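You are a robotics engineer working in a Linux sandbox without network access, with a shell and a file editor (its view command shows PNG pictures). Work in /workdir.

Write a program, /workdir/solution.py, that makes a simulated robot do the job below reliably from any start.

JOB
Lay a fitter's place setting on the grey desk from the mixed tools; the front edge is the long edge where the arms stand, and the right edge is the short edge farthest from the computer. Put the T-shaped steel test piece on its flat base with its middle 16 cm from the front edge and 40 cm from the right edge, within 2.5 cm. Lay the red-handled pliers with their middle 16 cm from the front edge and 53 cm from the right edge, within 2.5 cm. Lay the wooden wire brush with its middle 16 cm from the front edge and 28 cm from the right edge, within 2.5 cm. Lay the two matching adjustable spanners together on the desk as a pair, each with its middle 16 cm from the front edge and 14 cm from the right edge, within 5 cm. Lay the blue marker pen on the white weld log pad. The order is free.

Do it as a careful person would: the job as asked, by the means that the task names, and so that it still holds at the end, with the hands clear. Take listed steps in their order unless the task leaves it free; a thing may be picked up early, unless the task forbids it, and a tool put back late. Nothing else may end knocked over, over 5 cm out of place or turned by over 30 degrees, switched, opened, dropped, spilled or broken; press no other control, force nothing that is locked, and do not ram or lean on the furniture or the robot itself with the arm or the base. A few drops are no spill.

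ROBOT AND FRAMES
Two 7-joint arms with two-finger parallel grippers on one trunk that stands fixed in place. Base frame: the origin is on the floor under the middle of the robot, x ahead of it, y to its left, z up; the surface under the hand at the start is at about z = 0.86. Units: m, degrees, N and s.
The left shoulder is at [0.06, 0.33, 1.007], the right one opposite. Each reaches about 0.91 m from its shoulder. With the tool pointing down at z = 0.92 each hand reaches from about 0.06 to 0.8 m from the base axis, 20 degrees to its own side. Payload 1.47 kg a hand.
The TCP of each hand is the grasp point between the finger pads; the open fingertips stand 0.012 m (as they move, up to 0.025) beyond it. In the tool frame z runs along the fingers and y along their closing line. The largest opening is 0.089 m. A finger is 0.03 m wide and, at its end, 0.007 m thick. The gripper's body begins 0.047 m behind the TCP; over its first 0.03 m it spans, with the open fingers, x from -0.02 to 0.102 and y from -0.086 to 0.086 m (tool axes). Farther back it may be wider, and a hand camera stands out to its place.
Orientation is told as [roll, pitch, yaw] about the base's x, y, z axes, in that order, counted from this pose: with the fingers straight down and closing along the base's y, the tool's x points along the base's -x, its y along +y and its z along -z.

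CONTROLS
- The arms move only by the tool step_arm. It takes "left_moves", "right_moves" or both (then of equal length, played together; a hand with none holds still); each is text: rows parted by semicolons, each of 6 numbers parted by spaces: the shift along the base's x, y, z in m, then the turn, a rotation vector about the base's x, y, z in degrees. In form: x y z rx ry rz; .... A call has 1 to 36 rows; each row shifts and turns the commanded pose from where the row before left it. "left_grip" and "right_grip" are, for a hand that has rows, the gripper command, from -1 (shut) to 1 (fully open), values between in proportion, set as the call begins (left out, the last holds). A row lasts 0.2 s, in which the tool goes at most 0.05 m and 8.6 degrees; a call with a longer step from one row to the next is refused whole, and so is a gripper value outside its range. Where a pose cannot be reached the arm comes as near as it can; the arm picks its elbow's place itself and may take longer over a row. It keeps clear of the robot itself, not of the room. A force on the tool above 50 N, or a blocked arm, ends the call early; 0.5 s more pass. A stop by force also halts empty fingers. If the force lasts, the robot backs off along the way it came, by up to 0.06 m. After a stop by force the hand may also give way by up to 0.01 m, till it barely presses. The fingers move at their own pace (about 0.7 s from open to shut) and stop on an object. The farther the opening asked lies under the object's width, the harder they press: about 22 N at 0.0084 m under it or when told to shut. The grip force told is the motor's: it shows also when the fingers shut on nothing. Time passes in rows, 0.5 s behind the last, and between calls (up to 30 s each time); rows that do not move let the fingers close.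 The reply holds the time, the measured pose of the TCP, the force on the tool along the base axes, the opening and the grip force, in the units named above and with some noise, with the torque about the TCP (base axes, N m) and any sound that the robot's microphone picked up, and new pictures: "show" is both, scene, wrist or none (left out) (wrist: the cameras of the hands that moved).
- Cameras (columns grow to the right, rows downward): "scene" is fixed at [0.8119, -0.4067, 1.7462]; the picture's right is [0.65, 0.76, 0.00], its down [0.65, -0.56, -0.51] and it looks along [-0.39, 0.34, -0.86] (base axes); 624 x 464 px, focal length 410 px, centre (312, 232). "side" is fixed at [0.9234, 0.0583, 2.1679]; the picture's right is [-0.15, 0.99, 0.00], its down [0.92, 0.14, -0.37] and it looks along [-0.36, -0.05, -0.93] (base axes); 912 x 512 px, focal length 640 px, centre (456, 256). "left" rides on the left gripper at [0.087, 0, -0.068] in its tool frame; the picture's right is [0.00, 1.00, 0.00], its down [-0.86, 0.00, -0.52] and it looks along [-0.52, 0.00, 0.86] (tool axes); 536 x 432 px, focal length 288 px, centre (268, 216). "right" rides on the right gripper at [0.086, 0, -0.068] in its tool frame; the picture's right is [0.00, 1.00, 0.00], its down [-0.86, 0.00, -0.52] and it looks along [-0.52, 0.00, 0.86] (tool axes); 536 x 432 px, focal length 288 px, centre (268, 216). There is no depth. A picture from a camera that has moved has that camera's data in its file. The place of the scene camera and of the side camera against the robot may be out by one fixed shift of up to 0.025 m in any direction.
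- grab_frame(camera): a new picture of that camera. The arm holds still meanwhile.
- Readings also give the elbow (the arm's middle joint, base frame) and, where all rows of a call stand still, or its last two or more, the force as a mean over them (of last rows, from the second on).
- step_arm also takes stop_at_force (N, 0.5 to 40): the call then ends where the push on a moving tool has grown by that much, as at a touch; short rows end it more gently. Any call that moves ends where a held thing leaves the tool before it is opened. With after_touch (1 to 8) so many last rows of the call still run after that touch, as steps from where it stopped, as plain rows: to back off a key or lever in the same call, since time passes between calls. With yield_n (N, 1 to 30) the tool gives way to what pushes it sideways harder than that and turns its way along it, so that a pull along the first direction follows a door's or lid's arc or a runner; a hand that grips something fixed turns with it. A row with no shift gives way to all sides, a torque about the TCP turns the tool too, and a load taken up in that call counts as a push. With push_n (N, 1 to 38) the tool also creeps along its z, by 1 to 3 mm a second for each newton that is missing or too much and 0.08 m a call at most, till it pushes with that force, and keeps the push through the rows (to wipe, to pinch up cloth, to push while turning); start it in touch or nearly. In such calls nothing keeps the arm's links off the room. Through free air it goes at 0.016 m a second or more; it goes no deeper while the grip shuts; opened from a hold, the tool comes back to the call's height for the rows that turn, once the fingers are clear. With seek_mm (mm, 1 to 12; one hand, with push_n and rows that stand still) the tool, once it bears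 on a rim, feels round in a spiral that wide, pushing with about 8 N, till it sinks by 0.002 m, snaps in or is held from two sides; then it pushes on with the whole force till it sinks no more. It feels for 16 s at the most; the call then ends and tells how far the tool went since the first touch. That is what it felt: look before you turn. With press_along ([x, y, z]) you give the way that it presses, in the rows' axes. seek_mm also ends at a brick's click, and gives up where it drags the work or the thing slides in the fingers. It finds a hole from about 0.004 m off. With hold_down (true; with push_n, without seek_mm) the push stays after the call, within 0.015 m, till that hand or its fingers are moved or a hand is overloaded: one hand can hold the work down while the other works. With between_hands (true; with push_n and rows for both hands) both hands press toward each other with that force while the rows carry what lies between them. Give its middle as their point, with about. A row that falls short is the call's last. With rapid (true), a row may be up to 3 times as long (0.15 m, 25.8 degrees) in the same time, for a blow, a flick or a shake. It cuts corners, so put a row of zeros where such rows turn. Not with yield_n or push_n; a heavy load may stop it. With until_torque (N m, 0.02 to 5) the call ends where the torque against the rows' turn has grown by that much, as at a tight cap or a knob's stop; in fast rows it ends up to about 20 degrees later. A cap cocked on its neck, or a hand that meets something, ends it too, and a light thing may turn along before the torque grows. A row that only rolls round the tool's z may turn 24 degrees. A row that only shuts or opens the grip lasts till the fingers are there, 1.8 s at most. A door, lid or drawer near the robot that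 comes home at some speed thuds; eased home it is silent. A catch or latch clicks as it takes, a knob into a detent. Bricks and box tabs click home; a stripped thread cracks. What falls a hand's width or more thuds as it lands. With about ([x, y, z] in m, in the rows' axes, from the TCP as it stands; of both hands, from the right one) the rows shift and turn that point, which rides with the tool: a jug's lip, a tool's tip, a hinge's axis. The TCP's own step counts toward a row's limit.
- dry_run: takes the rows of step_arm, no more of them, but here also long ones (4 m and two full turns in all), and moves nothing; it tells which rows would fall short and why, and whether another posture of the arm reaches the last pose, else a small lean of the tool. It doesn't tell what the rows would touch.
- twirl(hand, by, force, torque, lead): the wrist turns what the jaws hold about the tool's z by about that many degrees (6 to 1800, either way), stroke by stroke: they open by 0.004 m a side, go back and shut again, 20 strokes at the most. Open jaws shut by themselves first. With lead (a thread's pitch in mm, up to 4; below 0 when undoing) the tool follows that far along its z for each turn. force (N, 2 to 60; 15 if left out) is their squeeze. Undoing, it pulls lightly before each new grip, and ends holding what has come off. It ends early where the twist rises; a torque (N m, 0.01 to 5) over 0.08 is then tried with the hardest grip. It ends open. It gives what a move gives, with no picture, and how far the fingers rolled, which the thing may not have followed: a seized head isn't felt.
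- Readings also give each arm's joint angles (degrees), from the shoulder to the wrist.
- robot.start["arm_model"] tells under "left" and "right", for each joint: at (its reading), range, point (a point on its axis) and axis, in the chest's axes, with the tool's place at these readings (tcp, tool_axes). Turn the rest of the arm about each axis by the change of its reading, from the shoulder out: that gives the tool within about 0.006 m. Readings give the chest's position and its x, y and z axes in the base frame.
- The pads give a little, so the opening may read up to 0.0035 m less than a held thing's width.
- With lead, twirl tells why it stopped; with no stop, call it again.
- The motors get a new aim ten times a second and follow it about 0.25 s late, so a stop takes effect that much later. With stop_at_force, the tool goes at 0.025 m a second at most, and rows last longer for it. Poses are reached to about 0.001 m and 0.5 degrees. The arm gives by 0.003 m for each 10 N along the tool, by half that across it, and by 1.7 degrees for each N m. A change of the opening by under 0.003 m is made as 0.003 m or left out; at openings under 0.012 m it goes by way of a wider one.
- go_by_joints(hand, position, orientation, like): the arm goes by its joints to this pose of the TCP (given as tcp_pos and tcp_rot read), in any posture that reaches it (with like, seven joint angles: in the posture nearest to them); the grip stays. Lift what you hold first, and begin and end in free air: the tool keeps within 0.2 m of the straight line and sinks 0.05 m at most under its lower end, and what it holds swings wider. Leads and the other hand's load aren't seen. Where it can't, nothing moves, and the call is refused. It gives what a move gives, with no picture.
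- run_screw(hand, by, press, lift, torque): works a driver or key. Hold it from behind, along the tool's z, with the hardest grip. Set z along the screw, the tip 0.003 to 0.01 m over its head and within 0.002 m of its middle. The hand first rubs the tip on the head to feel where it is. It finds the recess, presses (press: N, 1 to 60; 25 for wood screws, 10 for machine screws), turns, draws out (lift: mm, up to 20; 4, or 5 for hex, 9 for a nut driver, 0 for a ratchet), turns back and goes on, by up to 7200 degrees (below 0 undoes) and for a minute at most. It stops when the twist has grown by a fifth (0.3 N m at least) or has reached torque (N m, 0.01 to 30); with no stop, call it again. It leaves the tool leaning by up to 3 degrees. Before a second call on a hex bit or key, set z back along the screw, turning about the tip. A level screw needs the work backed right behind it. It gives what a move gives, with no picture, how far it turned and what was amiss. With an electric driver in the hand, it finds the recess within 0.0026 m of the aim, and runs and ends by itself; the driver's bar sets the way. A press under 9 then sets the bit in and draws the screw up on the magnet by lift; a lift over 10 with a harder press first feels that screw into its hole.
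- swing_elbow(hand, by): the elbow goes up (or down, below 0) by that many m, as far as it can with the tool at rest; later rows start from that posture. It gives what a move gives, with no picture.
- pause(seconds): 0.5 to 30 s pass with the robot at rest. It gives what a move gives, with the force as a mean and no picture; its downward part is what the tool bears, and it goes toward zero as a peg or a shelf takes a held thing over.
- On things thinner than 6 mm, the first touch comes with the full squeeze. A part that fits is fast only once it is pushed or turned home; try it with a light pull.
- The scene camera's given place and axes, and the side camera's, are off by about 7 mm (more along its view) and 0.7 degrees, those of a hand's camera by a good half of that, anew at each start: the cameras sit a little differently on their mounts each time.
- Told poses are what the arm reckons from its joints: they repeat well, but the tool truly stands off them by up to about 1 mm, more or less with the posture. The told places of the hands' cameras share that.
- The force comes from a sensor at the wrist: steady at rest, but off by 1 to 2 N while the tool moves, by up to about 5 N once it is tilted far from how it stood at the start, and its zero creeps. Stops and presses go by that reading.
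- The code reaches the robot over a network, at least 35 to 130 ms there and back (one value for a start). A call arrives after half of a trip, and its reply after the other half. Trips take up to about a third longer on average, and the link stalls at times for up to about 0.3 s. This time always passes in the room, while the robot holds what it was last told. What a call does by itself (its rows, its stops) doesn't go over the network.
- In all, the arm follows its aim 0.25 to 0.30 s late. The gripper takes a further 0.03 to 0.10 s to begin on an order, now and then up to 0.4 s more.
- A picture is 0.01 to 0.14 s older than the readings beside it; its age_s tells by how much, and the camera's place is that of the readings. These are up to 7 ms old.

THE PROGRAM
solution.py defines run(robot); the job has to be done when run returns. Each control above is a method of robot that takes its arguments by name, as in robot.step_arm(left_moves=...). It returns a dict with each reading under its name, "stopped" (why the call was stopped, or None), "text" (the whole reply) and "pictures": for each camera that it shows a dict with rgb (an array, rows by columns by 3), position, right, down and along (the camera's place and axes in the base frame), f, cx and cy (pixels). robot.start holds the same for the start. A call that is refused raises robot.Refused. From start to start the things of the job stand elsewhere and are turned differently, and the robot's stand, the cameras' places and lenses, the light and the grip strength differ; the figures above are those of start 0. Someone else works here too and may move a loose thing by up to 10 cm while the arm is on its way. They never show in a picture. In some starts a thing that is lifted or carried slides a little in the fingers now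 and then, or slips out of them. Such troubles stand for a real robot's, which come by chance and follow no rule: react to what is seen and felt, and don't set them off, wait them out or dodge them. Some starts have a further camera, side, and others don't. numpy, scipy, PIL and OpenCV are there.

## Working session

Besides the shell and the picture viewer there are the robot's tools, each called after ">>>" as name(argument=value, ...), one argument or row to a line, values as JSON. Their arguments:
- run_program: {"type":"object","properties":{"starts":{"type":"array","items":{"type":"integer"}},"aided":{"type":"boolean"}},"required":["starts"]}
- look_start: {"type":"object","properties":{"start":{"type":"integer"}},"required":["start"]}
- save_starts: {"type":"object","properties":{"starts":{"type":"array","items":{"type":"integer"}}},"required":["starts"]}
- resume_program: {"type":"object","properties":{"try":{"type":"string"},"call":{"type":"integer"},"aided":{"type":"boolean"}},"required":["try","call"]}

Start 0 reads:
clock: 0.0
left_tcp_pos: [0.3596, 0.155, 1.1202]
left_tcp_rot: [0.0, 0.0, 0.0]
left_force: [0.0, 0.0, 0.0]
left_moment: [0.0, 0.0, 0.0]
left_grip_width: 0.0889
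left_gripper_force: 0.1
left_joint angles: [62.8, -27.3, -23.6, 115.1, -10.6, 90.2, -138.5]
left_elbow: [0.0371, 0.421, 1.289]
right_tcp_pos: [0.3454, -0.1845, 1.175]
right_tcp_rot: [-0.1, 0.0, 0.1]
right_force: [0.0, 0.0, 0.0]
right_moment: [0.0, 0.0, 0.0]
right_grip_width: 0.0889
right_gripper_force: 0.0
right_joint angles: [69.7, -31.3, -27.1, 106.9, -14.0, 101.2, -136.7]
right_elbow: [0.044, -0.4429, 1.282]
chest position: [0.0001, 0.0001, 1.007]
chest axes: [[1.0, 0.0, 0.0], [0.0, 1.0, 0.0], [0.0, 0.0, 1.0]]
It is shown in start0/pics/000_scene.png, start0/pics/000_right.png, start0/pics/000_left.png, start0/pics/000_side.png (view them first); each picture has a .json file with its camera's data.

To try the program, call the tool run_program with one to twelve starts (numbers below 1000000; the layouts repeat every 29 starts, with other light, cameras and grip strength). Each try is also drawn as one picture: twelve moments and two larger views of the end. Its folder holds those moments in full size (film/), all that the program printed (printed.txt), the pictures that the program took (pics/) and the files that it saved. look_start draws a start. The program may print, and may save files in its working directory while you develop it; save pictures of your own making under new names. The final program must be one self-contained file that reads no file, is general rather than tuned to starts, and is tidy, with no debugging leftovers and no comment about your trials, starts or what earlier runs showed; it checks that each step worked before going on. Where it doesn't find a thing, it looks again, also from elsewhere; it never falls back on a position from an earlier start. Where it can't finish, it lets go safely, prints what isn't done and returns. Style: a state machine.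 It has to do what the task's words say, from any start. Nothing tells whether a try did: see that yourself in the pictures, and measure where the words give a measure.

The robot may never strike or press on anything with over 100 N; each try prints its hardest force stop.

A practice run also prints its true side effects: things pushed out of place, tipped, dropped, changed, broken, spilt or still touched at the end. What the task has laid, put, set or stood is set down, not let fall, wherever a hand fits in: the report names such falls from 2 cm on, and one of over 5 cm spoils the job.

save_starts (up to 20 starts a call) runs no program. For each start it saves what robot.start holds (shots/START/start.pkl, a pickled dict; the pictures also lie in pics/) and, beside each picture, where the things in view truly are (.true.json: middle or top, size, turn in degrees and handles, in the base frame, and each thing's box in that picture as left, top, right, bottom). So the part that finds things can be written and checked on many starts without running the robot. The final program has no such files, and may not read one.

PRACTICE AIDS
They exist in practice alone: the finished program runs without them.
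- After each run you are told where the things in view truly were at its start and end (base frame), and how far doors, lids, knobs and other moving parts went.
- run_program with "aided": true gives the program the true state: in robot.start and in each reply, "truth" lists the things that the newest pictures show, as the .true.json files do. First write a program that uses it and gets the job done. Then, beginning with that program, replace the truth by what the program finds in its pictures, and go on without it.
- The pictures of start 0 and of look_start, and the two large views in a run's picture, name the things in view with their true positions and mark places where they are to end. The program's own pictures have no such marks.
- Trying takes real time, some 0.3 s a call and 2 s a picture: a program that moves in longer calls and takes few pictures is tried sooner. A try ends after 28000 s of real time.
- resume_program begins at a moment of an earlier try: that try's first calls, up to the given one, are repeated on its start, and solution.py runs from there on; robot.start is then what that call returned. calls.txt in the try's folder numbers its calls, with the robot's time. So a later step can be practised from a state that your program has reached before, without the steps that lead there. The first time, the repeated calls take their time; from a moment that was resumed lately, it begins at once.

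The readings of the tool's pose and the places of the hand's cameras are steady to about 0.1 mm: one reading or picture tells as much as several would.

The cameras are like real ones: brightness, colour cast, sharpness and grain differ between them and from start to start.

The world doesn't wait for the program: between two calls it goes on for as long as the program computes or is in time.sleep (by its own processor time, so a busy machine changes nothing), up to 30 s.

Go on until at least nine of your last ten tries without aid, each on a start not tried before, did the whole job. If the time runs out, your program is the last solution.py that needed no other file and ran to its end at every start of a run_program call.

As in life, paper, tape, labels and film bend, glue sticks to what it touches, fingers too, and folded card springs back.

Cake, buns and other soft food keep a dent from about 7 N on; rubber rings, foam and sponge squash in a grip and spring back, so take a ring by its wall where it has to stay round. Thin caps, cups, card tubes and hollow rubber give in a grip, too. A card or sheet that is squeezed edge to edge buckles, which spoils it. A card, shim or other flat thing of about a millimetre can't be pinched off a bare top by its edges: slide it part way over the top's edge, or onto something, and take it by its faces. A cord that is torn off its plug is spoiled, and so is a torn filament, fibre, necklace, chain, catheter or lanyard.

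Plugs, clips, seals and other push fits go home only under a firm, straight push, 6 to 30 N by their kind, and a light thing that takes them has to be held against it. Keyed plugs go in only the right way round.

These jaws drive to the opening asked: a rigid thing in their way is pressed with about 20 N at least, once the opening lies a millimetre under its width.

```bash
cd /workdir; ls -laR . | head -60; for f in start0/pics/*.json; do echo $f; cat $f; echo; done; nproc; free -g; python3 -c "import numpy, scipy, cv2, PIL; print(numpy.__version__, scipy.__version__, cv2.__version__, PIL.__version__)"; pip list 2>/dev/null
```

```text
.:
total 16
drwxr-xr-x  4 agent agent 4096 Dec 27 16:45 .
drwxr-xr-x 22 root  root  4096 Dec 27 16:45 ..
drwxr-xr-x  2 agent agent 4096 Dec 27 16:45 pics
drwxr-xr-x  3 agent agent 4096 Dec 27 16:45 start0

./pics:
total 8
drwxr-xr-x 2 agent agent 4096 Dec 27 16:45 .
drwxr-xr-x 4 agent agent 4096 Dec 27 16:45 ..

./start0:
total 12
drwxr-xr-x 3 agent agent 4096 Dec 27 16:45 .
drwxr-xr-x 4 agent agent 4096 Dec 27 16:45 ..
drwxr-xr-x 2 agent agent 4096 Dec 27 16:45 pics

./start0/pics:
total 1704
drwxr-xr-x 2 agent agent   4096 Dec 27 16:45 .
drwxr-xr-x 3 agent agent   4096 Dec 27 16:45 ..
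-rw-r--r-- 1 agent agent    183 Jan  1  1970 000_left.json
-rw-r--r-- 1 agent agent 265327 Jan  1  1970 000_left.png
-rw-r--r-- 1 agent agent    197 Jan  1  1970 000_right.json
-rw-r--r-- 1 agent agent 263425 Jan  1  1970 000_right.png
-rw-r--r-- 1 agent agent    198 Jan  1  1970 000_scene.json
-rw-r--r-- 1 agent agent 477742 Jan  1  1970 000_scene.png
-rw-r--r-- 1 agent agent    198 Jan  1  1970 000_side.json
-rw-r--r-- 1 agent agent 706160 Jan  1  1970 000_side.png
start0/pics/000_left.json
{"position": [0.273, 0.155, 1.1885], "right": [0.0, 1.0, 0.0], "down": [0.8551, 0.0, 0.5186], "along": [0.5186, 0.0001, -0.8551], "f": 288.1, "cx": 268.0, "cy": 216.0, "age_s": 0.041}
start0/pics/000_right.json
{"position": [0.2582, -0.1849, 1.2423], "right": [-0.0019, 1.0, -0.0021], "down": [0.8552, 0.0027, 0.5182], "along": [0.5182, -0.0008, -0.8552], "f": 288.1, "cx": 268.0, "cy": 216.0, "age_s": 0.03}
start0/pics/000_scene.json
{"position": [0.8119, -0.4067, 1.7462], "right": [0.6525, 0.7578, 0.0], "down": [0.6501, -0.5598, -0.5138], "along": [-0.3894, 0.3353, -0.8579], "f": 409.8, "cx": 312.0, "cy": 232.0, "age_s": 0.047}
start0/pics/000_side.json
{"position": [0.9234, 0.0583, 2.1679], "right": [-0.1491, 0.9888, 0.0], "down": [0.9203, 0.1388, -0.3658], "along": [-0.3617, -0.0545, -0.9307], "f": 639.5, "cx": 456.0, "cy": 256.0, "age_s": 0.024}
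2
               total        used        free      shared  buff/cache   available
Mem:               3           0           3           0           0           3
Swap:              0           0           0
2.3.5 1.16.1 4.12.0 12.3.0
```

View /workdir/start0/pics/000_scene.png

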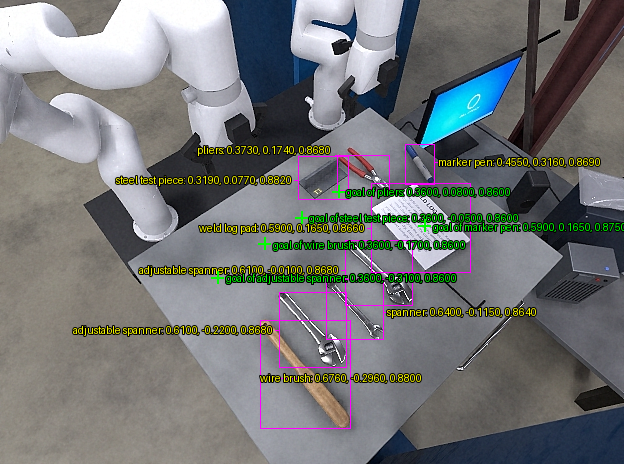

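View /workdir/start0/pics/000_side.png

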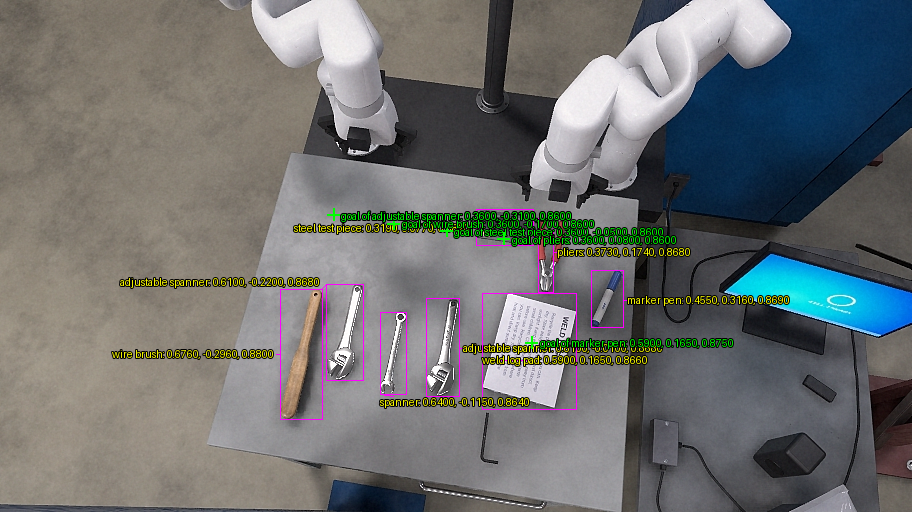

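View /workdir/start0/pics/000_left.png

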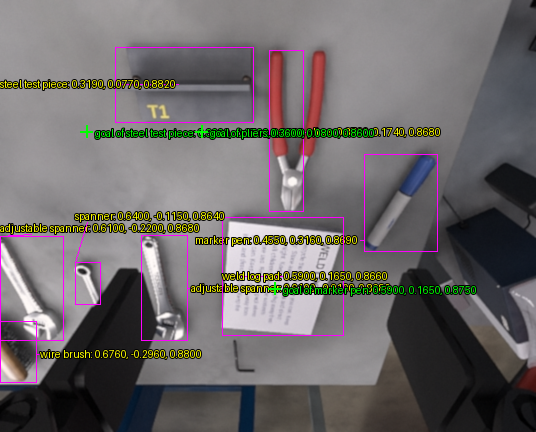

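View /workdir/start0/pics/000_right.png

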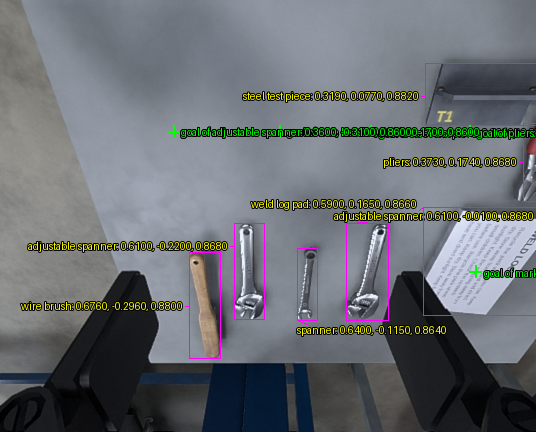

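>>> save_starts(
  starts=[0,1,2,3,4,5,6,7,8,9,10,11,12,13,14,15,16,17,18,19],
)

```text
shots/0: start.pkl, pics/000_scene.true.json, pics/000_right.true.json, pics/000_left.true.json, pics/000_side.true.json
shots/1: start.pkl, pics/000_scene.true.json, pics/000_right.true.json, pics/000_left.true.json, pics/000_side.true.json
shots/2: start.pkl, pics/000_scene.true.json, pics/000_right.true.json, pics/000_left.true.json, pics/000_side.true.json
shots/3: start.pkl, pics/000_scene.true.json, pics/000_right.true.json, pics/000_left.true.json, pics/000_side.true.json
shots/4: start.pkl, pics/000_scene.true.json, pics/000_right.true.json, pics/000_left.true.json, pics/000_side.true.json
shots/5: start.pkl, pics/000_scene.true.json, pics/000_right.true.json, pics/000_left.true.json, pics/000_side.true.json
shots/6: start.pkl, pics/000_scene.true.json, pics/000_right.true.json, pics/000_left.true.json, pics/000_side.true.json
shots/7: start.pkl, pics/000_scene.true.json, pics/000_right.true.json, pics/000_left.true.json, pics/000_side.true.json
shots/8: start.pkl, pics/000_scene.true.json, pics/000_right.true.json, pics/000_left.true.json, pics/000_side.true.json
shots/9: start.pkl, pics/000_scene.true.json, pics/000_right.true.json, pics/000_left.true.json, pics/000_side.true.json
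shots/10: start.pkl, pics/000_scene.true.json, pics/000_right.true.json, pics/000_left.true.json, pics/000_side.true.json
shots/11: start.pkl, pics/000_scene.true.json, pics/000_right.true.json, pics/000_left.true.json, pics/000_side.true.json
shots/12: start.pkl, pics/000_scene.true.json, pics/000_right.true.json, pics/000_left.true.json, pics/000_side.true.json
shots/13: start.pkl, pics/000_scene.true.json, pics/000_right.true.json, pics/000_left.true.json, pics/000_side.true.json
shots/14: start.pkl, pics/000_scene.true.json, pics/000_right.true.json, pics/000_left.true.json, pics/000_side.true.json
shots/15: start.pkl, pics/000_scene.true.json, pics/000_right.true.json, pics/000_left.true.json, pics/000_side.true.json
shots/16: start.pkl, pics/000_scene.true.json, pics/000_right.true.json, pics/000_left.true.json, pics/000_side.true.json
shots/17: start.pkl, pics/000_scene.true.json, pics/000_right.true.json, pics/000_left.true.json, pics/000_side.true.json
shots/18: start.pkl, pics/000_scene.true.json, pics/000_right.true.json, pics/000_left.true.json, pics/000_side.true.json
shots/19: start.pkl, pics/000_scene.true.json, pics/000_right.true.json, pics/000_left.true.json, pics/000_side.true.json
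```

```bash
cd /workdir; ls shots/0 shots/0/pics; for f in shots/0/pics/*.true.json; do echo $f; cat $f; echo; done; python3 -c "
import pickle
s=pickle.load(open('shots/0/start.pkl','rb'))
for k,v in s.items():
    if k=='pictures':
        for c,p in v.items(): print(c,{a:(b if a!='rgb' else b.shape) for a,b in p.items()})
    else: print(k,repr(v))
"
```

```text
shots/0:
pics
start.pkl

shots/0/pics:
000_left.json
000_left.png
000_left.true.json
000_right.json
000_right.png
000_right.true.json
000_scene.json
000_scene.png
000_scene.true.json
000_side.json
000_side.png
000_side.true.json
shots/0/pics/000_left.true.json
{"time_s": 0.0, "things": [{"name": "steel test piece", "centre": [0.319, 0.077, 0.882], "size": [0.12, 0.07, 0.045], "yaw": 90.0, "tilt": 0, "foot_top_z": [0.86, 0.905], "box": [115, 47, 253, 122]}, {"name": "grey desk top", "top": [0.54, -0.15, 0.86], "size": [0.6, 0.52], "yaw": 0.0}, {"name": "pliers", "centre": [0.373, 0.174, 0.868], "size": [0.173, 0.04, 0.016], "yaw": 0.0, "tilt": 1, "foot_top_z": [0.858, 0.877], "handles": [[0.333, 0.182, 0.867]], "box": [269, 50, 303, 211]}, {"name": "wire brush", "centre": [0.676, -0.296, 0.88], "size": [0.266, 0.03, 0.04], "yaw": 0.0, "tilt": 0, "foot_top_z": [0.86, 0.9], "handles": [[0.6, -0.296, 0.893]], "box": [0, 321, 36, 382]}, {"name": "adjustable spanner", "centre": [0.61, -0.22, 0.868], "size": [0.208, 0.056, 0.015], "yaw": 0.0, "tilt": 0, "foot_top_z": [0.86, 0.875], "handles": [[0.573, -0.219, 0.865]], "box": [0, 236, 63, 340]}, {"name": "adjustable spanner", "centre": [0.61, -0.01, 0.868], "size": [0.208, 0.056, 0.015], "yaw": 0.0, "tilt": 0, "foot_top_z": [0.86, 0.875], "handles": [[0.573, -0.009, 0.865]], "box": [141, 235, 187, 340]}, {"name": "marker pen", "centre": [0.455, 0.316, 0.869], "size":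 [0.135, 0.02, 0.018], "yaw": 162.0, "tilt": 0, "foot_top_z": [0.86, 0.878], "box": [364, 154, 437, 251]}, {"name": "weld log pad", "centre": [0.59, 0.165, 0.866], "size": [0.21, 0.15, 0.012], "yaw": -7.0, "tilt": 0, "foot_top_z": [0.86, 0.872], "box": [222, 217, 343, 335]}, {"name": "spanner", "centre": [0.64, -0.115, 0.864], "size": [0.174, 0.03, 0.009], "yaw": 0.0, "tilt": 1, "foot_top_z": [0.858, 0.869], "handles": [[0.641, -0.116, 0.864]], "box": [75, 262, 100, 304]}]}
shots/0/pics/000_right.true.json
{"time_s": 0.0, "things": [{"name": "steel test piece", "centre": [0.319, 0.077, 0.882], "size": [0.12, 0.07, 0.045], "yaw": 90.0, "tilt": 0, "foot_top_z": [0.86, 0.905], "box": [425, 63, 536, 125]}, {"name": "grey desk top", "top": [0.54, -0.15, 0.86], "size": [0.6, 0.52], "yaw": 0.0}, {"name": "pliers", "centre": [0.373, 0.174, 0.868], "size": [0.173, 0.04, 0.016], "yaw": 0.0, "tilt": 1, "foot_top_z": [0.858, 0.877], "handles": [[0.333, 0.182, 0.867]], "box": [523, 123, 536, 201]}, {"name": "wire brush", "centre": [0.676, -0.296, 0.88], "size": [0.266, 0.03, 0.04], "yaw": 0.0, "tilt": 0, "foot_top_z": [0.86, 0.9], "handles": [[0.6, -0.296, 0.893]], "box": [189, 252, 220, 358]}, {"name": "adjustable spanner", "centre": [0.61, -0.22, 0.868], "size": [0.208, 0.056, 0.015], "yaw": 0.0, "tilt": 0, "foot_top_z": [0.86, 0.875], "handles": [[0.573, -0.219, 0.865]], "box": [234, 223, 264, 319]}, {"name": "adjustable spanner", "centre": [0.61, -0.01, 0.868], "size": [0.208, 0.056, 0.015], "yaw": 0.0, "tilt": 0, "foot_top_z": [0.86, 0.875], "handles": [[0.573, -0.009, 0.865]], "box": [346, 223, 388, 320]}, {"name": "marker pen", "centre": [0.455, 0.316, 0.869], "size": [0.135, 0.02, 0.018], "yaw": 162.0, "tilt": 0, "foot_top_z": [0.86, 0.878]}, {"name": "weld log pad", "centre":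 [0.59, 0.165, 0.866], "size": [0.21, 0.15, 0.012], "yaw": -7.0, "tilt": 0, "foot_top_z": [0.86, 0.872], "box": [423, 207, 536, 315]}, {"name": "spanner", "centre": [0.64, -0.115, 0.864], "size": [0.174, 0.03, 0.009], "yaw": 0.0, "tilt": 1, "foot_top_z": [0.858, 0.869], "handles": [[0.641, -0.116, 0.864]], "box": [297, 248, 317, 320]}]}
shots/0/pics/000_scene.true.json
{"time_s": 0.0, "things": [{"name": "steel test piece", "centre": [0.319, 0.077, 0.882], "size": [0.12, 0.07, 0.045], "yaw": 90.0, "tilt": 0, "foot_top_z": [0.86, 0.905], "box": [298, 156, 348, 199]}, {"name": "grey desk top", "top": [0.54, -0.15, 0.86], "size": [0.6, 0.52], "yaw": 0.0}, {"name": "pliers", "centre": [0.373, 0.174, 0.868], "size": [0.173, 0.04, 0.016], "yaw": 0.0, "tilt": 1, "foot_top_z": [0.858, 0.877], "handles": [[0.333, 0.182, 0.867]], "box": [337, 155, 389, 190]}, {"name": "wire brush", "centre": [0.676, -0.296, 0.88], "size": [0.266, 0.03, 0.04], "yaw": 0.0, "tilt": 0, "foot_top_z": [0.86, 0.9], "handles": [[0.6, -0.296, 0.893]], "box": [260, 320, 350, 428]}, {"name": "adjustable spanner", "centre": [0.61, -0.22, 0.868], "size": [0.208, 0.056, 0.015], "yaw": 0.0, "tilt": 0, "foot_top_z": [0.86, 0.875], "handles": [[0.573, -0.219, 0.865]], "box": [279, 292, 346, 367]}, {"name": "adjustable spanner", "centre": [0.61, -0.01, 0.868], "size": [0.208, 0.056, 0.015], "yaw": 0.0, "tilt": 0, "foot_top_z": [0.86, 0.875], "handles": [[0.573, -0.009, 0.865]], "box": [345, 240, 412, 305]}, {"name": "marker pen", "centre": [0.455, 0.316, 0.869], "size": [0.135, 0.02, 0.018], "yaw": 162.0, "tilt": 0, "foot_top_z": [0.86, 0.878], "box": [405, 144, 434, 184]}, {"name": "weld log pad", "centre": [0.59, 0.165, 0.866], "size": [0.21, 0.15, 0.012], "yaw": -7.0, "tilt": 0, "foot_top_z": [0.86, 0.872], "box":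 [371, 183, 470, 272]}, {"name": "spanner", "centre": [0.64, -0.115, 0.864], "size": [0.174, 0.03, 0.009], "yaw": 0.0, "tilt": 1, "foot_top_z": [0.858, 0.869], "handles": [[0.641, -0.116, 0.864]], "box": [326, 279, 383, 339]}]}
shots/0/pics/000_side.true.json
{"time_s": 0.0, "things": [{"name": "steel test piece", "centre": [0.319, 0.077, 0.882], "size": [0.12, 0.07, 0.045], "yaw": 90.0, "tilt": 0, "foot_top_z": [0.86, 0.905], "box": [476, 209, 533, 245]}, {"name": "grey desk top", "top": [0.54, -0.15, 0.86], "size": [0.6, 0.52], "yaw": 0.0}, {"name": "pliers", "centre": [0.373, 0.174, 0.868], "size": [0.173, 0.04, 0.016], "yaw": 0.0, "tilt": 1, "foot_top_z": [0.858, 0.877], "handles": [[0.333, 0.182, 0.867]], "box": [538, 218, 553, 292]}, {"name": "wire brush", "centre": [0.676, -0.296, 0.88], "size": [0.266, 0.03, 0.04], "yaw": 0.0, "tilt": 0, "foot_top_z": [0.86, 0.9], "handles": [[0.6, -0.296, 0.893]], "box": [280, 289, 322, 419]}, {"name": "adjustable spanner", "centre": [0.61, -0.22, 0.868], "size": [0.208, 0.056, 0.015], "yaw": 0.0, "tilt": 0, "foot_top_z": [0.86, 0.875], "handles": [[0.573, -0.219, 0.865]], "box": [326, 284, 363, 380]}, {"name": "adjustable spanner", "centre": [0.61, -0.01, 0.868], "size": [0.208, 0.056, 0.015], "yaw": 0.0, "tilt": 0, "foot_top_z": [0.86, 0.875], "handles": [[0.573, -0.009, 0.865]], "box": [426, 298, 459, 396]}, {"name": "marker pen", "centre": [0.455, 0.316, 0.869], "size": [0.135, 0.02, 0.018], "yaw": 162.0, "tilt": 0, "foot_top_z": [0.86, 0.878], "box": [591, 270, 623, 327]}, {"name": "weld log pad", "centre": [0.59, 0.165, 0.866], "size": [0.21, 0.15, 0.012], "yaw": -7.0, "tilt": 0, "foot_top_z": [0.86, 0.872], "box": [482, 293, 576, 409]}, {"name": "spanner", "centre": [0.64, -0.115, 0.864], "size": [0.174, 0.03, 0.009], "yaw":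 0.0, "tilt": 1, "foot_top_z": [0.858, 0.869], "handles": [[0.641, -0.116, 0.864]], "box": [380, 312, 406, 394]}]}
stopped None
text 'clock: 0.0\nleft_tcp_pos: [0.3596, 0.155, 1.1202]\nleft_tcp_rot: [0.0, 0.0, 0.0]\nleft_force: [0.0, 0.0, 0.0]\nleft_moment: [0.0, 0.0, 0.0]\nleft_grip_width: 0.0889\nleft_gripper_force: 0.1\nleft_joint angles: [62.8, -27.3, -23.6, 115.1, -10.6, 90.2, -138.5]\nleft_elbow: [0.0371, 0.421, 1.289]\nright_tcp_pos: [0.3454, -0.1845, 1.175]\nright_tcp_rot: [-0.1, 0.0, 0.1]\nright_force: [0.0, 0.0, 0.0]\nright_moment: [0.0, 0.0, 0.0]\nright_grip_width: 0.0889\nright_gripper_force: 0.0\nright_joint angles: [69.7, -31.3, -27.1, 106.9, -14.0, 101.2, -136.7]\nright_elbow: [0.044, -0.4429, 1.282]\nchest position: [0.0001, 0.0001, 1.007]\nchest axes: [[1.0, 0.0, 0.0], [0.0, 1.0, 0.0], [0.0, 0.0, 1.0]]'
clock 0.0
left_tcp_pos [0.3596, 0.155, 1.1202]
left_tcp_rot [0.0, 0.0, 0.0]
left_force [0.0, 0.0, 0.0]
left_moment [0.0, 0.0, 0.0]
left_grip_width 0.0889
left_gripper_force 0.1
left_joint angles [62.8, -27.3, -23.6, 115.1, -10.6, 90.2, -138.5]
left_elbow [0.0371, 0.421, 1.289]
right_tcp_pos [0.3454, -0.1845, 1.175]
right_tcp_rot [-0.1, 0.0, 0.1]
right_force [0.0, 0.0, 0.0]
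right_moment [0.0, 0.0, 0.0]
right_grip_width 0.0889
right_gripper_force 0.0
right_joint angles [69.7, -31.3, -27.1, 106.9, -14.0, 101.2, -136.7]
right_elbow [0.044, -0.4429, 1.282]
chest position [0.0001, 0.0001, 1.007]
chest axes [[1.0, 0.0, 0.0], [0.0, 1.0, 0.0], [0.0, 0.0, 1.0]]
scene {'position': array([ 0.8119, -0.4067,  1.7462]), 'right': array([0.6525, 0.7578, 0.    ]), 'down': array([ 0.6501, -0.5598, -0.5138]), 'along': array([-0.3894,  0.3353, -0.8579]), 'f': 409.8, 'cx': 312.0, 'cy': 232.0, 'age_s': 0.047, 'rgb': (464, 624, 3)}
right {'position': array([ 0.2582, -0.1849,  1.2423]), 'right': array([-0.0019,  1.    , -0.0021]), 'down': array([0.8552, 0.0027, 0.5182]), 'along': array([ 5.182e-01, -8.000e-04, -8.552e-01]), 'f': 288.1, 'cx': 268.0, 'cy': 216.0, 'age_s': 0.03, 'rgb': (432, 536, 3)}
left {'position': array([0.273 , 0.155 , 1.1885]), 'right': array([0., 1., 0.]), 'down': array([0.8551, 0.    , 0.5186]), 'along': array([ 5.186e-01,  1.000e-04, -8.551e-01]), 'f': 288.1, 'cx': 268.0, 'cy': 216.0, 'age_s': 0.041, 'rgb': (432, 536, 3)}
side {'position': array([0.9234, 0.0583, 2.1679]), 'right': array([-0.1491,  0.9888,  0.    ]), 'down': array([ 0.9203,  0.1388, -0.3658]), 'along': array([-0.3617, -0.0545, -0.9307]), 'f': 639.5, 'cx': 456.0, 'cy': 256.0, 'age_s': 0.024, 'rgb': (512, 912, 3)}
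arm_model {'left': {'at': [62.75, -27.32, -23.6, 115.11, -10.63, 90.2, -138.53], 'range': [[-175.0, 175.0], [-116.0, 118.0], [-175.0, 175.0], [-3.0, 181.0], [-175.0, 175.0], [-95.0, 178.0], [-175.0, 175.0]], 'point': [[0.06, 0.33, 0.0], [0.06, 0.33, 0.0], [-0.0016, 0.4495, 0.2603], [0.0367, 0.4212, 0.2824], [0.3025, 0.2051, 0.3599], [0.3025, 0.2051, 0.3599], [0.3594, 0.1548, 0.2629]], 'axis': [[0.0, 0.0, -1.0], [0.8891, 0.4578, 0.0], [0.2101, -0.408, -0.8885], [0.6518, 0.7358, -0.1838], [-0.749, 0.6626, -0.0038], [0.6626, 0.749, 0.0008], [-0.0007, -0.0004, 1.0]], 'slides': [False, False, False, False, False, False, False], 'tcp': [0.3595, 0.1549, 0.1131], 'tool_axes': [[-1.0, 0.0004, -0.0007], [0.0004, 1.0, 0.0004], [0.0007, 0.0004, -1.0]]}, 'right': {'at': [69.73, -31.27, -27.08, 106.94, -14.03, 101.19, -136.72], 'range': [[-175.0, 175.0], [-116.0, 118.0], [-175.0, 175.0], [-3.0, 181.0], [-175.0, 175.0], [-95.0, 178.0], [-175.0, 175.0]], 'point': [[0.06, -0.33, 0.0], [0.06, -0.33, 0.0], [0.0073, -0.4727, 0.2504], [0.0436, -0.4435, 0.2747], [0.2901, -0.2362, 0.4146], [0.2901, -0.2362, 0.4146], [0.3454, -0.1842, 0.3176]], 'axis': [[0.0, 0.0, 1.0], [-0.9381, 0.3464, 0.0], [-0.1798, -0.4869, 0.8548], [-0.7004, 0.6735, 0.2363], [0.7131, 0.6739, 0.1931], [-0.6866, 0.727, -0.0017], [0.0004, -0.0019, -1.0]], 'slides': [False, False, False, False, False, False, False], 'tcp': [0.3454, -0.1845, 0.1678], 'tool_axes': [[-1.0, -0.0014, -0.0004], [-0.0014, 1.0, -0.0019], [0.0004, -0.0019, -1.0]]}}
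```

>>> save_starts(
  starts=[20,21,22,23,24,25,26,27,28,29,30,31,32,33,34,35,36,37,38,39],
)

```text
shots/20: start.pkl, pics/000_scene.true.json, pics/000_right.true.json, pics/000_left.true.json, pics/000_side.true.json
shots/21: start.pkl, pics/000_scene.true.json, pics/000_right.true.json, pics/000_left.true.json, pics/000_side.true.json
shots/22: start.pkl, pics/000_scene.true.json, pics/000_right.true.json, pics/000_left.true.json, pics/000_side.true.json
shots/23: start.pkl, pics/000_scene.true.json, pics/000_right.true.json, pics/000_left.true.json, pics/000_side.true.json
shots/24: start.pkl, pics/000_scene.true.json, pics/000_right.true.json, pics/000_left.true.json, pics/000_side.true.json
shots/25: start.pkl, pics/000_scene.true.json, pics/000_right.true.json, pics/000_left.true.json, pics/000_side.true.json
shots/26: start.pkl, pics/000_scene.true.json, pics/000_right.true.json, pics/000_left.true.json, pics/000_side.true.json
shots/27: start.pkl, pics/000_scene.true.json, pics/000_right.true.json, pics/000_left.true.json, pics/000_side.true.json
shots/28: start.pkl, pics/000_scene.true.json, pics/000_right.true.json, pics/000_left.true.json, pics/000_side.true.json
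shots/29: start.pkl, pics/000_scene.true.json, pics/000_right.true.json, pics/000_left.true.json, pics/000_side.true.json
shots/30: start.pkl, pics/000_scene.true.json, pics/000_right.true.json, pics/000_left.true.json, pics/000_side.true.json
shots/31: start.pkl, pics/000_scene.true.json, pics/000_right.true.json, pics/000_left.true.json, pics/000_side.true.json
shots/32: start.pkl, pics/000_scene.true.json, pics/000_right.true.json, pics/000_left.true.json, pics/000_side.true.json
shots/33: start.pkl, pics/000_scene.true.json, pics/000_right.true.json, pics/000_left.true.json, pics/000_side.true.json
shots/34: start.pkl, pics/000_scene.true.json, pics/000_right.true.json, pics/000_left.true.json, pics/000_side.true.json
shots/35: start.pkl, pics/000_scene.true.json, pics/000_right.true.json, pics/000_left.true.json, pics/000_side.true.json
shots/36: start.pkl, pics/000_scene.true.json, pics/000_right.true.json, pics/000_left.true.json, pics/000_side.true.json
shots/37: start.pkl, pics/000_scene.true.json, pics/000_right.true.json, pics/000_left.true.json, pics/000_side.true.json
shots/38: start.pkl, pics/000_scene.true.json, pics/000_right.true.json, pics/000_left.true.json, pics/000_side.true.json
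shots/39: start.pkl, pics/000_scene.true.json, pics/000_right.true.json, pics/000_left.true.json, pics/000_side.true.json
```

```bash
cd /workdir; cat > truth_tab.py <<'E'
import json,glob,pickle,sys,os
def truth(s):
    out={}
    for f in sorted(glob.glob(f'shots/{s}/pics/*.true.json')):
        for t in json.load(open(f))['things']:
            k=(t['name'],tuple(t.get('centre',t.get('top'))))
            out.setdefault(k,t)
    return list(out.values())
if __name__=='__main__':
  for s in map(int,sys.argv[1:]):
    st=pickle.load(open(f'shots/{s}/start.pkl','rb'))
    print('==',s,list(st['pictures']),st['left_tcp_pos'],st['right_tcp_pos'],st['chest position'],st['pictures']['scene']['position'],st['pictures']['scene']['f'],st['pictures']['left']['f'])
    for t in sorted(truth(s),key=lambda t:t['name']):
        print('  ',t['name'],t.get('centre',t.get('top')),t['size'],t['yaw'],t.get('tilt'),t.get('handles',''))
E
python3 truth_tab.py 0 1 2 3 4 5 6 7 8 9 10 11 12
```

```text
== 0 ['scene', 'right', 'left', 'side'] [0.3596, 0.155, 1.1202] [0.3454, -0.1845, 1.175] [0.0001, 0.0001, 1.007] [ 0.8119 -0.4067  1.7462] 409.8 288.1
   adjustable spanner [0.61, -0.22, 0.868] [0.208, 0.056, 0.015] 0.0 0 [[0.573, -0.219, 0.865]]
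   adjustable spanner [0.61, -0.01, 0.868] [0.208, 0.056, 0.015] 0.0 0 [[0.573, -0.009, 0.865]]
   grey desk top [0.54, -0.15, 0.86] [0.6, 0.52] 0.0 None 
   marker pen [0.455, 0.316, 0.869] [0.135, 0.02, 0.018] 162.0 0 
   pliers [0.373, 0.174, 0.868] [0.173, 0.04, 0.016] 0.0 1 [[0.333, 0.182, 0.867]]
   spanner [0.64, -0.115, 0.864] [0.174, 0.03, 0.009] 0.0 1 [[0.641, -0.116, 0.864]]
   steel test piece [0.319, 0.077, 0.882] [0.12, 0.07, 0.045] 90.0 0 
   weld log pad [0.59, 0.165, 0.866] [0.21, 0.15, 0.012] -7.0 0 
   wire brush [0.676, -0.296, 0.88] [0.266, 0.03, 0.04] 0.0 0 [[0.6, -0.296, 0.893]]
== 1 ['scene', 'right', 'left', 'side'] [0.3757, 0.1097, 1.1296] [0.361, -0.1512, 1.1157] [0.0, -0.0, 1.0071] [1.1767 0.3436 1.5831] 459.3 288.1
   adjustable spanner [0.796, -0.238, 0.868] [0.208, 0.056, 0.015] -169.0 0 [[0.833, -0.231, 0.865]]
   adjustable spanner [0.749, 0.006, 0.868] [0.208, 0.056, 0.015] -170.0 0 [[0.786, 0.012, 0.865]]
   grey desk top [0.54, -0.15, 0.86] [0.6, 0.52] 0.0 None 
   marker pen [0.248, 0.292, 0.869] [0.135, 0.02, 0.018] -111.0 0 
   pliers [0.599, 0.134, 0.868] [0.173, 0.04, 0.016] 0.0 1 [[0.559, 0.142, 0.867]]
   steel test piece [0.513, -0.026, 0.882] [0.12, 0.07, 0.045] 90.0 0 
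   weld log pad [0.701, 0.285, 0.866] [0.21, 0.15, 0.012] 8.0 0 
   wire brush [0.705, -0.359, 0.88] [0.266, 0.03, 0.04] 0.0 0 [[0.629, -0.359, 0.893]]
== 2 ['scene', 'right', 'left', 'side'] [0.3725, 0.1204, 1.1903] [0.3634, -0.1465, 1.0867] [0.0, 0.0001, 1.007] [1.4451 0.5049 1.7122] 637.4 288.1
   adjustable spanner [0.77, -0.239, 0.868] [0.208, 0.056, 0.015] 90.0 0 [[0.769, -0.276, 0.865]]
   adjustable spanner [0.736, -0.014, 0.868] [0.208, 0.056, 0.015] 8.0 0 [[0.699, -0.018, 0.865]]
   grey desk top [0.54, -0.1, 0.86] [0.6, 0.52] 0.0 None 
   marker pen [0.388, 0.342, 0.869] [0.135, 0.02, 0.018] -102.0 0 
   pliers [0.523, 0.092, 0.868] [0.173, 0.04, 0.016] 0.0 1 [[0.483, 0.1, 0.867]]
   spanner [0.68, -0.09, 0.864] [0.174, 0.03, 0.009] 0.0 1 [[0.681, -0.091, 0.864]]
   steel test piece [0.51, -0.009, 0.882] [0.12, 0.07, 0.045] 90.0 0 
   weld log pad [0.581, 0.342, 0.866] [0.21, 0.15, 0.012] -99.0 0 
   wire brush [0.581, -0.271, 0.88] [0.266, 0.03, 0.04] 0.0 0 [[0.505, -0.271, 0.893]]
== 3 ['scene', 'right', 'left', 'side'] [0.3609, 0.1518, 1.138] [0.3588, -0.1564, 1.1627] [0.0001, -0.0, 1.0071] [1.0503 0.7744 1.8917] 582.9 288.1
   adjustable spanner [0.756, -0.22, 0.868] [0.208, 0.056, 0.015] 0.0 0 [[0.719, -0.219, 0.865]]
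   adjustable spanner [0.739, -0.009, 0.868] [0.208, 0.056, 0.015] 12.0 0 [[0.702, -0.016, 0.865]]
   grey desk top [0.59, -0.15, 0.86] [0.6, 0.52] 0.0 None 
   marker pen [0.465, 0.26, 0.869] [0.135, 0.02, 0.018] 21.0 0 
   pliers [0.523, 0.055, 0.868] [0.173, 0.04, 0.016] 0.0 1 [[0.483, 0.063, 0.867]]
   steel test piece [0.727, 0.118, 0.882] [0.12, 0.07, 0.045] 90.0 0 
   weld log pad [0.706, 0.285, 0.866] [0.21, 0.15, 0.012] 8.0 0 
   wire brush [0.655, -0.281, 0.88] [0.266, 0.03, 0.04] 0.0 0 [[0.579, -0.281, 0.893]]
== 4 ['scene', 'right', 'left', 'side'] [0.4126, 0.2104, 1.1625] [0.3483, -0.1778, 1.1424] [-0.0, -0.0, 1.0071] [ 0.6474 -0.7527  1.5721] 503.1 288.1
   adjustable spanner [0.83, -0.208, 0.868] [0.208, 0.056, 0.015] 151.0 0 [[0.862, -0.227, 0.865]]
   adjustable spanner [0.796, 0.081, 0.868] [0.208, 0.056, 0.015] -167.0 0 [[0.832, 0.089, 0.865]]
   grey desk top [0.64, -0.1, 0.86] [0.6, 0.52] 0.0 None 
   marker pen [0.518, 0.371, 0.869] [0.135, 0.02, 0.018] 84.0 0 
   pliers [0.488, 0.23, 0.868] [0.173, 0.04, 0.016] 0.0 1 [[0.448, 0.238, 0.867]]
   steel test piece [0.572, -0.069, 0.882] [0.12, 0.07, 0.045] 90.0 0 
   weld log pad [0.738, 0.3, 0.866] [0.21, 0.15, 0.012] -6.0 0 
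   wire brush [0.837, -0.343, 0.88] [0.266, 0.03, 0.04] 0.0 0 [[0.761, -0.343, 0.893]]
== 5 ['scene', 'right', 'left', 'side'] [0.3647, 0.1431, 1.096] [0.3627, -0.1474, 1.1084] [-0.0001, -0.0001, 1.0071] [0.2884 0.8652 1.5104] 523.9 288.1
   adjustable spanner [0.718, -0.191, 0.868] [0.208, 0.056, 0.015] -7.0 0 [[0.681, -0.185, 0.865]]
   adjustable spanner [0.667, -0.008, 0.868] [0.208, 0.056, 0.015] -15.0 0 [[0.631, 0.002, 0.865]]
   grey desk top [0.54, -0.1, 0.86] [0.6, 0.52] 0.0 None 
   marker pen [0.272, 0.376, 0.869] [0.135, 0.02, 0.018] 163.0 0 
   pliers [0.387, 0.297, 0.868] [0.173, 0.04, 0.016] 0.0 1 [[0.347, 0.305, 0.867]]
   spanner [0.68, -0.116, 0.864] [0.174, 0.03, 0.009] 0.0 1 [[0.681, -0.117, 0.864]]
   steel test piece [0.481, 0.115, 0.882] [0.12, 0.07, 0.045] 90.0 0 
   weld log pad [0.709, 0.334, 0.866] [0.21, 0.15, 0.012] -46.0 0 
   wire brush [0.762, -0.289, 0.88] [0.266, 0.03, 0.04] 0.0 0 [[0.686, -0.289, 0.893]]
== 6 ['scene', 'right', 'left', 'side'] [0.3694, 0.1292, 1.1234] [0.3725, -0.2739, 1.1392] [-0.0002, -0.0001, 1.0071] [1.1824 0.2636 1.5385] 521.7 288.1
   adjustable spanner [0.741, -0.32, 0.868] [0.208, 0.056, 0.015] 162.0 0 [[0.776, -0.333, 0.865]]
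   adjustable spanner [0.776, -0.016, 0.868] [0.208, 0.056, 0.015] -146.0 0 [[0.807, 0.004, 0.865]]
   grey desk top [0.54, -0.15, 0.86] [0.6, 0.52] 0.0 None 
   marker pen [0.333, 0.253, 0.869] [0.135, 0.02, 0.018] 80.0 0 
   pliers [0.296, 0.068, 0.868] [0.173, 0.04, 0.016] 0.0 1 [[0.256, 0.076, 0.867]]
   spanner [0.68, -0.159, 0.864] [0.174, 0.03, 0.009] 0.0 1 [[0.681, -0.16, 0.864]]
   steel test piece [0.427, -0.028, 0.882] [0.12, 0.07, 0.045] 90.0 0 
   weld log pad [0.607, 0.271, 0.866] [0.21, 0.15, 0.012] 166.0 0 
   wire brush [0.575, -0.415, 0.88] [0.266, 0.03, 0.04] 0.0 0 [[0.499, -0.415, 0.893]]
== 7 ['scene', 'right', 'left', 'side'] [0.3672, 0.1351, 1.139] [0.3397, -0.195, 1.1147] [-0.0001, 0.0, 1.0071] [ 0.9829 -0.5967  1.6452] 406.8 288.1
   adjustable spanner [0.725, -0.294, 0.868] [0.208, 0.056, 0.015] 12.0 0 [[0.688, -0.301, 0.865]]
   adjustable spanner [0.799, -0.051, 0.868] [0.208, 0.056, 0.015] 179.0 0 [[0.836, -0.052, 0.865]]
   grey desk top [0.59, -0.15, 0.86] [0.6, 0.52] 0.0 None 
   marker pen [0.505, 0.296, 0.869] [0.135, 0.02, 0.018] 104.0 0 
   pliers [0.373, 0.26, 0.868] [0.173, 0.04, 0.016] 0.0 1 [[0.333, 0.268, 0.867]]
   steel test piece [0.651, 0.075, 0.882] [0.12, 0.07, 0.045] 90.0 0 
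   weld log pad [0.764, 0.278, 0.866] [0.21, 0.15, 0.012] 90.0 0 
   wire brush [0.773, -0.392, 0.88] [0.266, 0.03, 0.04] 0.0 0 [[0.697, -0.392, 0.893]]
== 8 ['scene', 'right', 'left', 'side'] [0.3782, 0.1019, 1.1133] [0.3507, -0.1743, 1.177] [0.0, -0.0001, 1.007] [ 0.9728 -0.7508  1.5773] 538.4 288.1
   adjustable spanner [0.717, -0.276, 0.868] [0.208, 0.056, 0.015] -22.0 0 [[0.683, -0.261, 0.865]]
   adjustable spanner [0.805, -0.038, 0.868] [0.208, 0.056, 0.015] 173.0 0 [[0.842, -0.043, 0.865]]
   grey desk top [0.59, -0.2, 0.86] [0.6, 0.52] 0.0 None 
   marker pen [0.496, 0.275, 0.869] [0.135, 0.02, 0.018] 162.0 0 
   pliers [0.541, 0.141, 0.868] [0.173, 0.04, 0.016] 0.0 1 [[0.501, 0.149, 0.867]]
   steel test piece [0.46, 0.042, 0.882] [0.12, 0.07, 0.045] 90.0 0 
   weld log pad [0.776, 0.218, 0.866] [0.21, 0.15, 0.012] -30.0 0 
   wire brush [0.645, -0.378, 0.88] [0.266, 0.03, 0.04] 0.0 0 [[0.569, -0.378, 0.893]]
== 9 ['scene', 'right', 'left', 'side'] [0.3612, 0.1513, 1.0906] [0.3988, -0.233, 1.1056] [-0.0001, -0.0, 1.0068] [1.1003 0.1411 1.7797] 442.6 288.1
   adjustable spanner [0.824, -0.308, 0.868] [0.208, 0.056, 0.015] 101.0 0 [[0.83, -0.345, 0.865]]
   adjustable spanner [0.761, -0.068, 0.868] [0.208, 0.056, 0.015] -11.0 0 [[0.725, -0.06, 0.865]]
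   grey desk top [0.54, -0.2, 0.86] [0.6, 0.52] 0.0 None 
   marker pen [0.297, 0.274, 0.869] [0.135, 0.02, 0.018] -163.0 0 
   pliers [0.508, 0.301, 0.868] [0.173, 0.04, 0.016] 0.0 1 [[0.468, 0.309, 0.867]]
   spanner [0.759, -0.165, 0.864] [0.174, 0.03, 0.009] 0.0 1 [[0.76, -0.166, 0.864]]
   steel test piece [0.45, 0.017, 0.882] [0.12, 0.07, 0.045] 90.0 0 
   weld log pad [0.754, 0.234, 0.866] [0.21, 0.15, 0.012] -105.0 0 
   wire brush [0.558, -0.341, 0.88] [0.266, 0.03, 0.04] 0.0 0 [[0.482, -0.341, 0.893]]
== 10 ['scene', 'right', 'left', 'side'] [0.3647, 0.1424, 1.1719] [0.3739, -0.1173, 1.1476] [0.0001, -0.0002, 1.0071] [1.0412 0.5753 1.6767] 410.8 288.1
   adjustable spanner [0.635, -0.143, 0.868] [0.208, 0.056, 0.015] 0.0 0 [[0.598, -0.142, 0.865]]
   adjustable spanner [0.644, 0.042, 0.868] [0.208, 0.056, 0.015] -164.0 0 [[0.68, 0.052, 0.865]]
   grey desk top [0.54, -0.1, 0.86] [0.6, 0.52] 0.0 None 
   marker pen [0.253, 0.359, 0.869] [0.135, 0.02, 0.018] 36.0 0 
   pliers [0.325, 0.194, 0.868] [0.173, 0.04, 0.016] 0.0 1 [[0.285, 0.202, 0.867]]
   spanner [0.644, -0.065, 0.864] [0.174, 0.03, 0.009] 0.0 1 [[0.645, -0.066, 0.864]]
   steel test piece [0.345, 0.095, 0.882] [0.12, 0.07, 0.045] 90.0 0 
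   weld log pad [0.78, 0.368, 0.866] [0.21, 0.15, 0.012] 180.0 0 
   wire brush [0.554, -0.258, 0.88] [0.266, 0.03, 0.04] 0.0 0 [[0.478, -0.258, 0.893]]
== 11 ['scene', 'right', 'left', 'side'] [0.3788, 0.1001, 1.1702] [0.3138, -0.2346, 1.1767] [0.0002, -0.0002, 1.007] [ 1.0714 -0.5013  1.6521] 496.6 288.1
   adjustable spanner [0.793, -0.27, 0.868] [0.208, 0.056, 0.015] 179.0 0 [[0.83, -0.272, 0.865]]
   adjustable spanner [0.7, -0.087, 0.868] [0.208, 0.056, 0.015] 0.0 0 [[0.663, -0.086, 0.865]]
   grey desk top [0.59, -0.2, 0.86] [0.6, 0.52] 0.0 None 
   marker pen [0.437, 0.27, 0.869] [0.135, 0.02, 0.018] -143.0 0 
   pliers [0.49, 0.003, 0.868] [0.173, 0.04, 0.016] 0.0 1 [[0.45, 0.011, 0.867]]
   steel test piece [0.67, 0.036, 0.882] [0.12, 0.07, 0.045] 90.0 0 
   weld log pad [0.684, 0.236, 0.866] [0.21, 0.15, 0.012] 139.0 0 
   wire brush [0.563, -0.438, 0.88] [0.266, 0.03, 0.04] 0.0 0 [[0.487, -0.438, 0.893]]
== 12 ['scene', 'right', 'left', 'side'] [0.3682, 0.1339, 1.1513] [0.333, -0.2059, 1.1652] [-0.0, -0.0, 1.0071] [ 0.7397 -1.101   1.7252] 637.4 288.1
   adjustable spanner [0.739, -0.265, 0.868] [0.208, 0.056, 0.015] -18.0 0 [[0.704, -0.253, 0.865]]
   adjustable spanner [0.723, -0.02, 0.868] [0.208, 0.056, 0.015] 78.0 0 [[0.714, -0.056, 0.865]]
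   grey desk top [0.59, -0.15, 0.86] [0.6, 0.52] 0.0 None 
   marker pen [0.357, 0.301, 0.869] [0.135, 0.02, 0.018] -69.0 0 
   pliers [0.336, 0.153, 0.868] [0.173, 0.04, 0.016] 0.0 1 [[0.296, 0.161, 0.867]]
   steel test piece [0.598, 0.057, 0.882] [0.12, 0.07, 0.045] 90.0 0 
   weld log pad [0.733, 0.263, 0.866] [0.21, 0.15, 0.012] 78.0 0 
   wire brush [0.699, -0.385, 0.88] [0.266, 0.03, 0.04] 0.0 0 [[0.623, -0.385, 0.893]]
```

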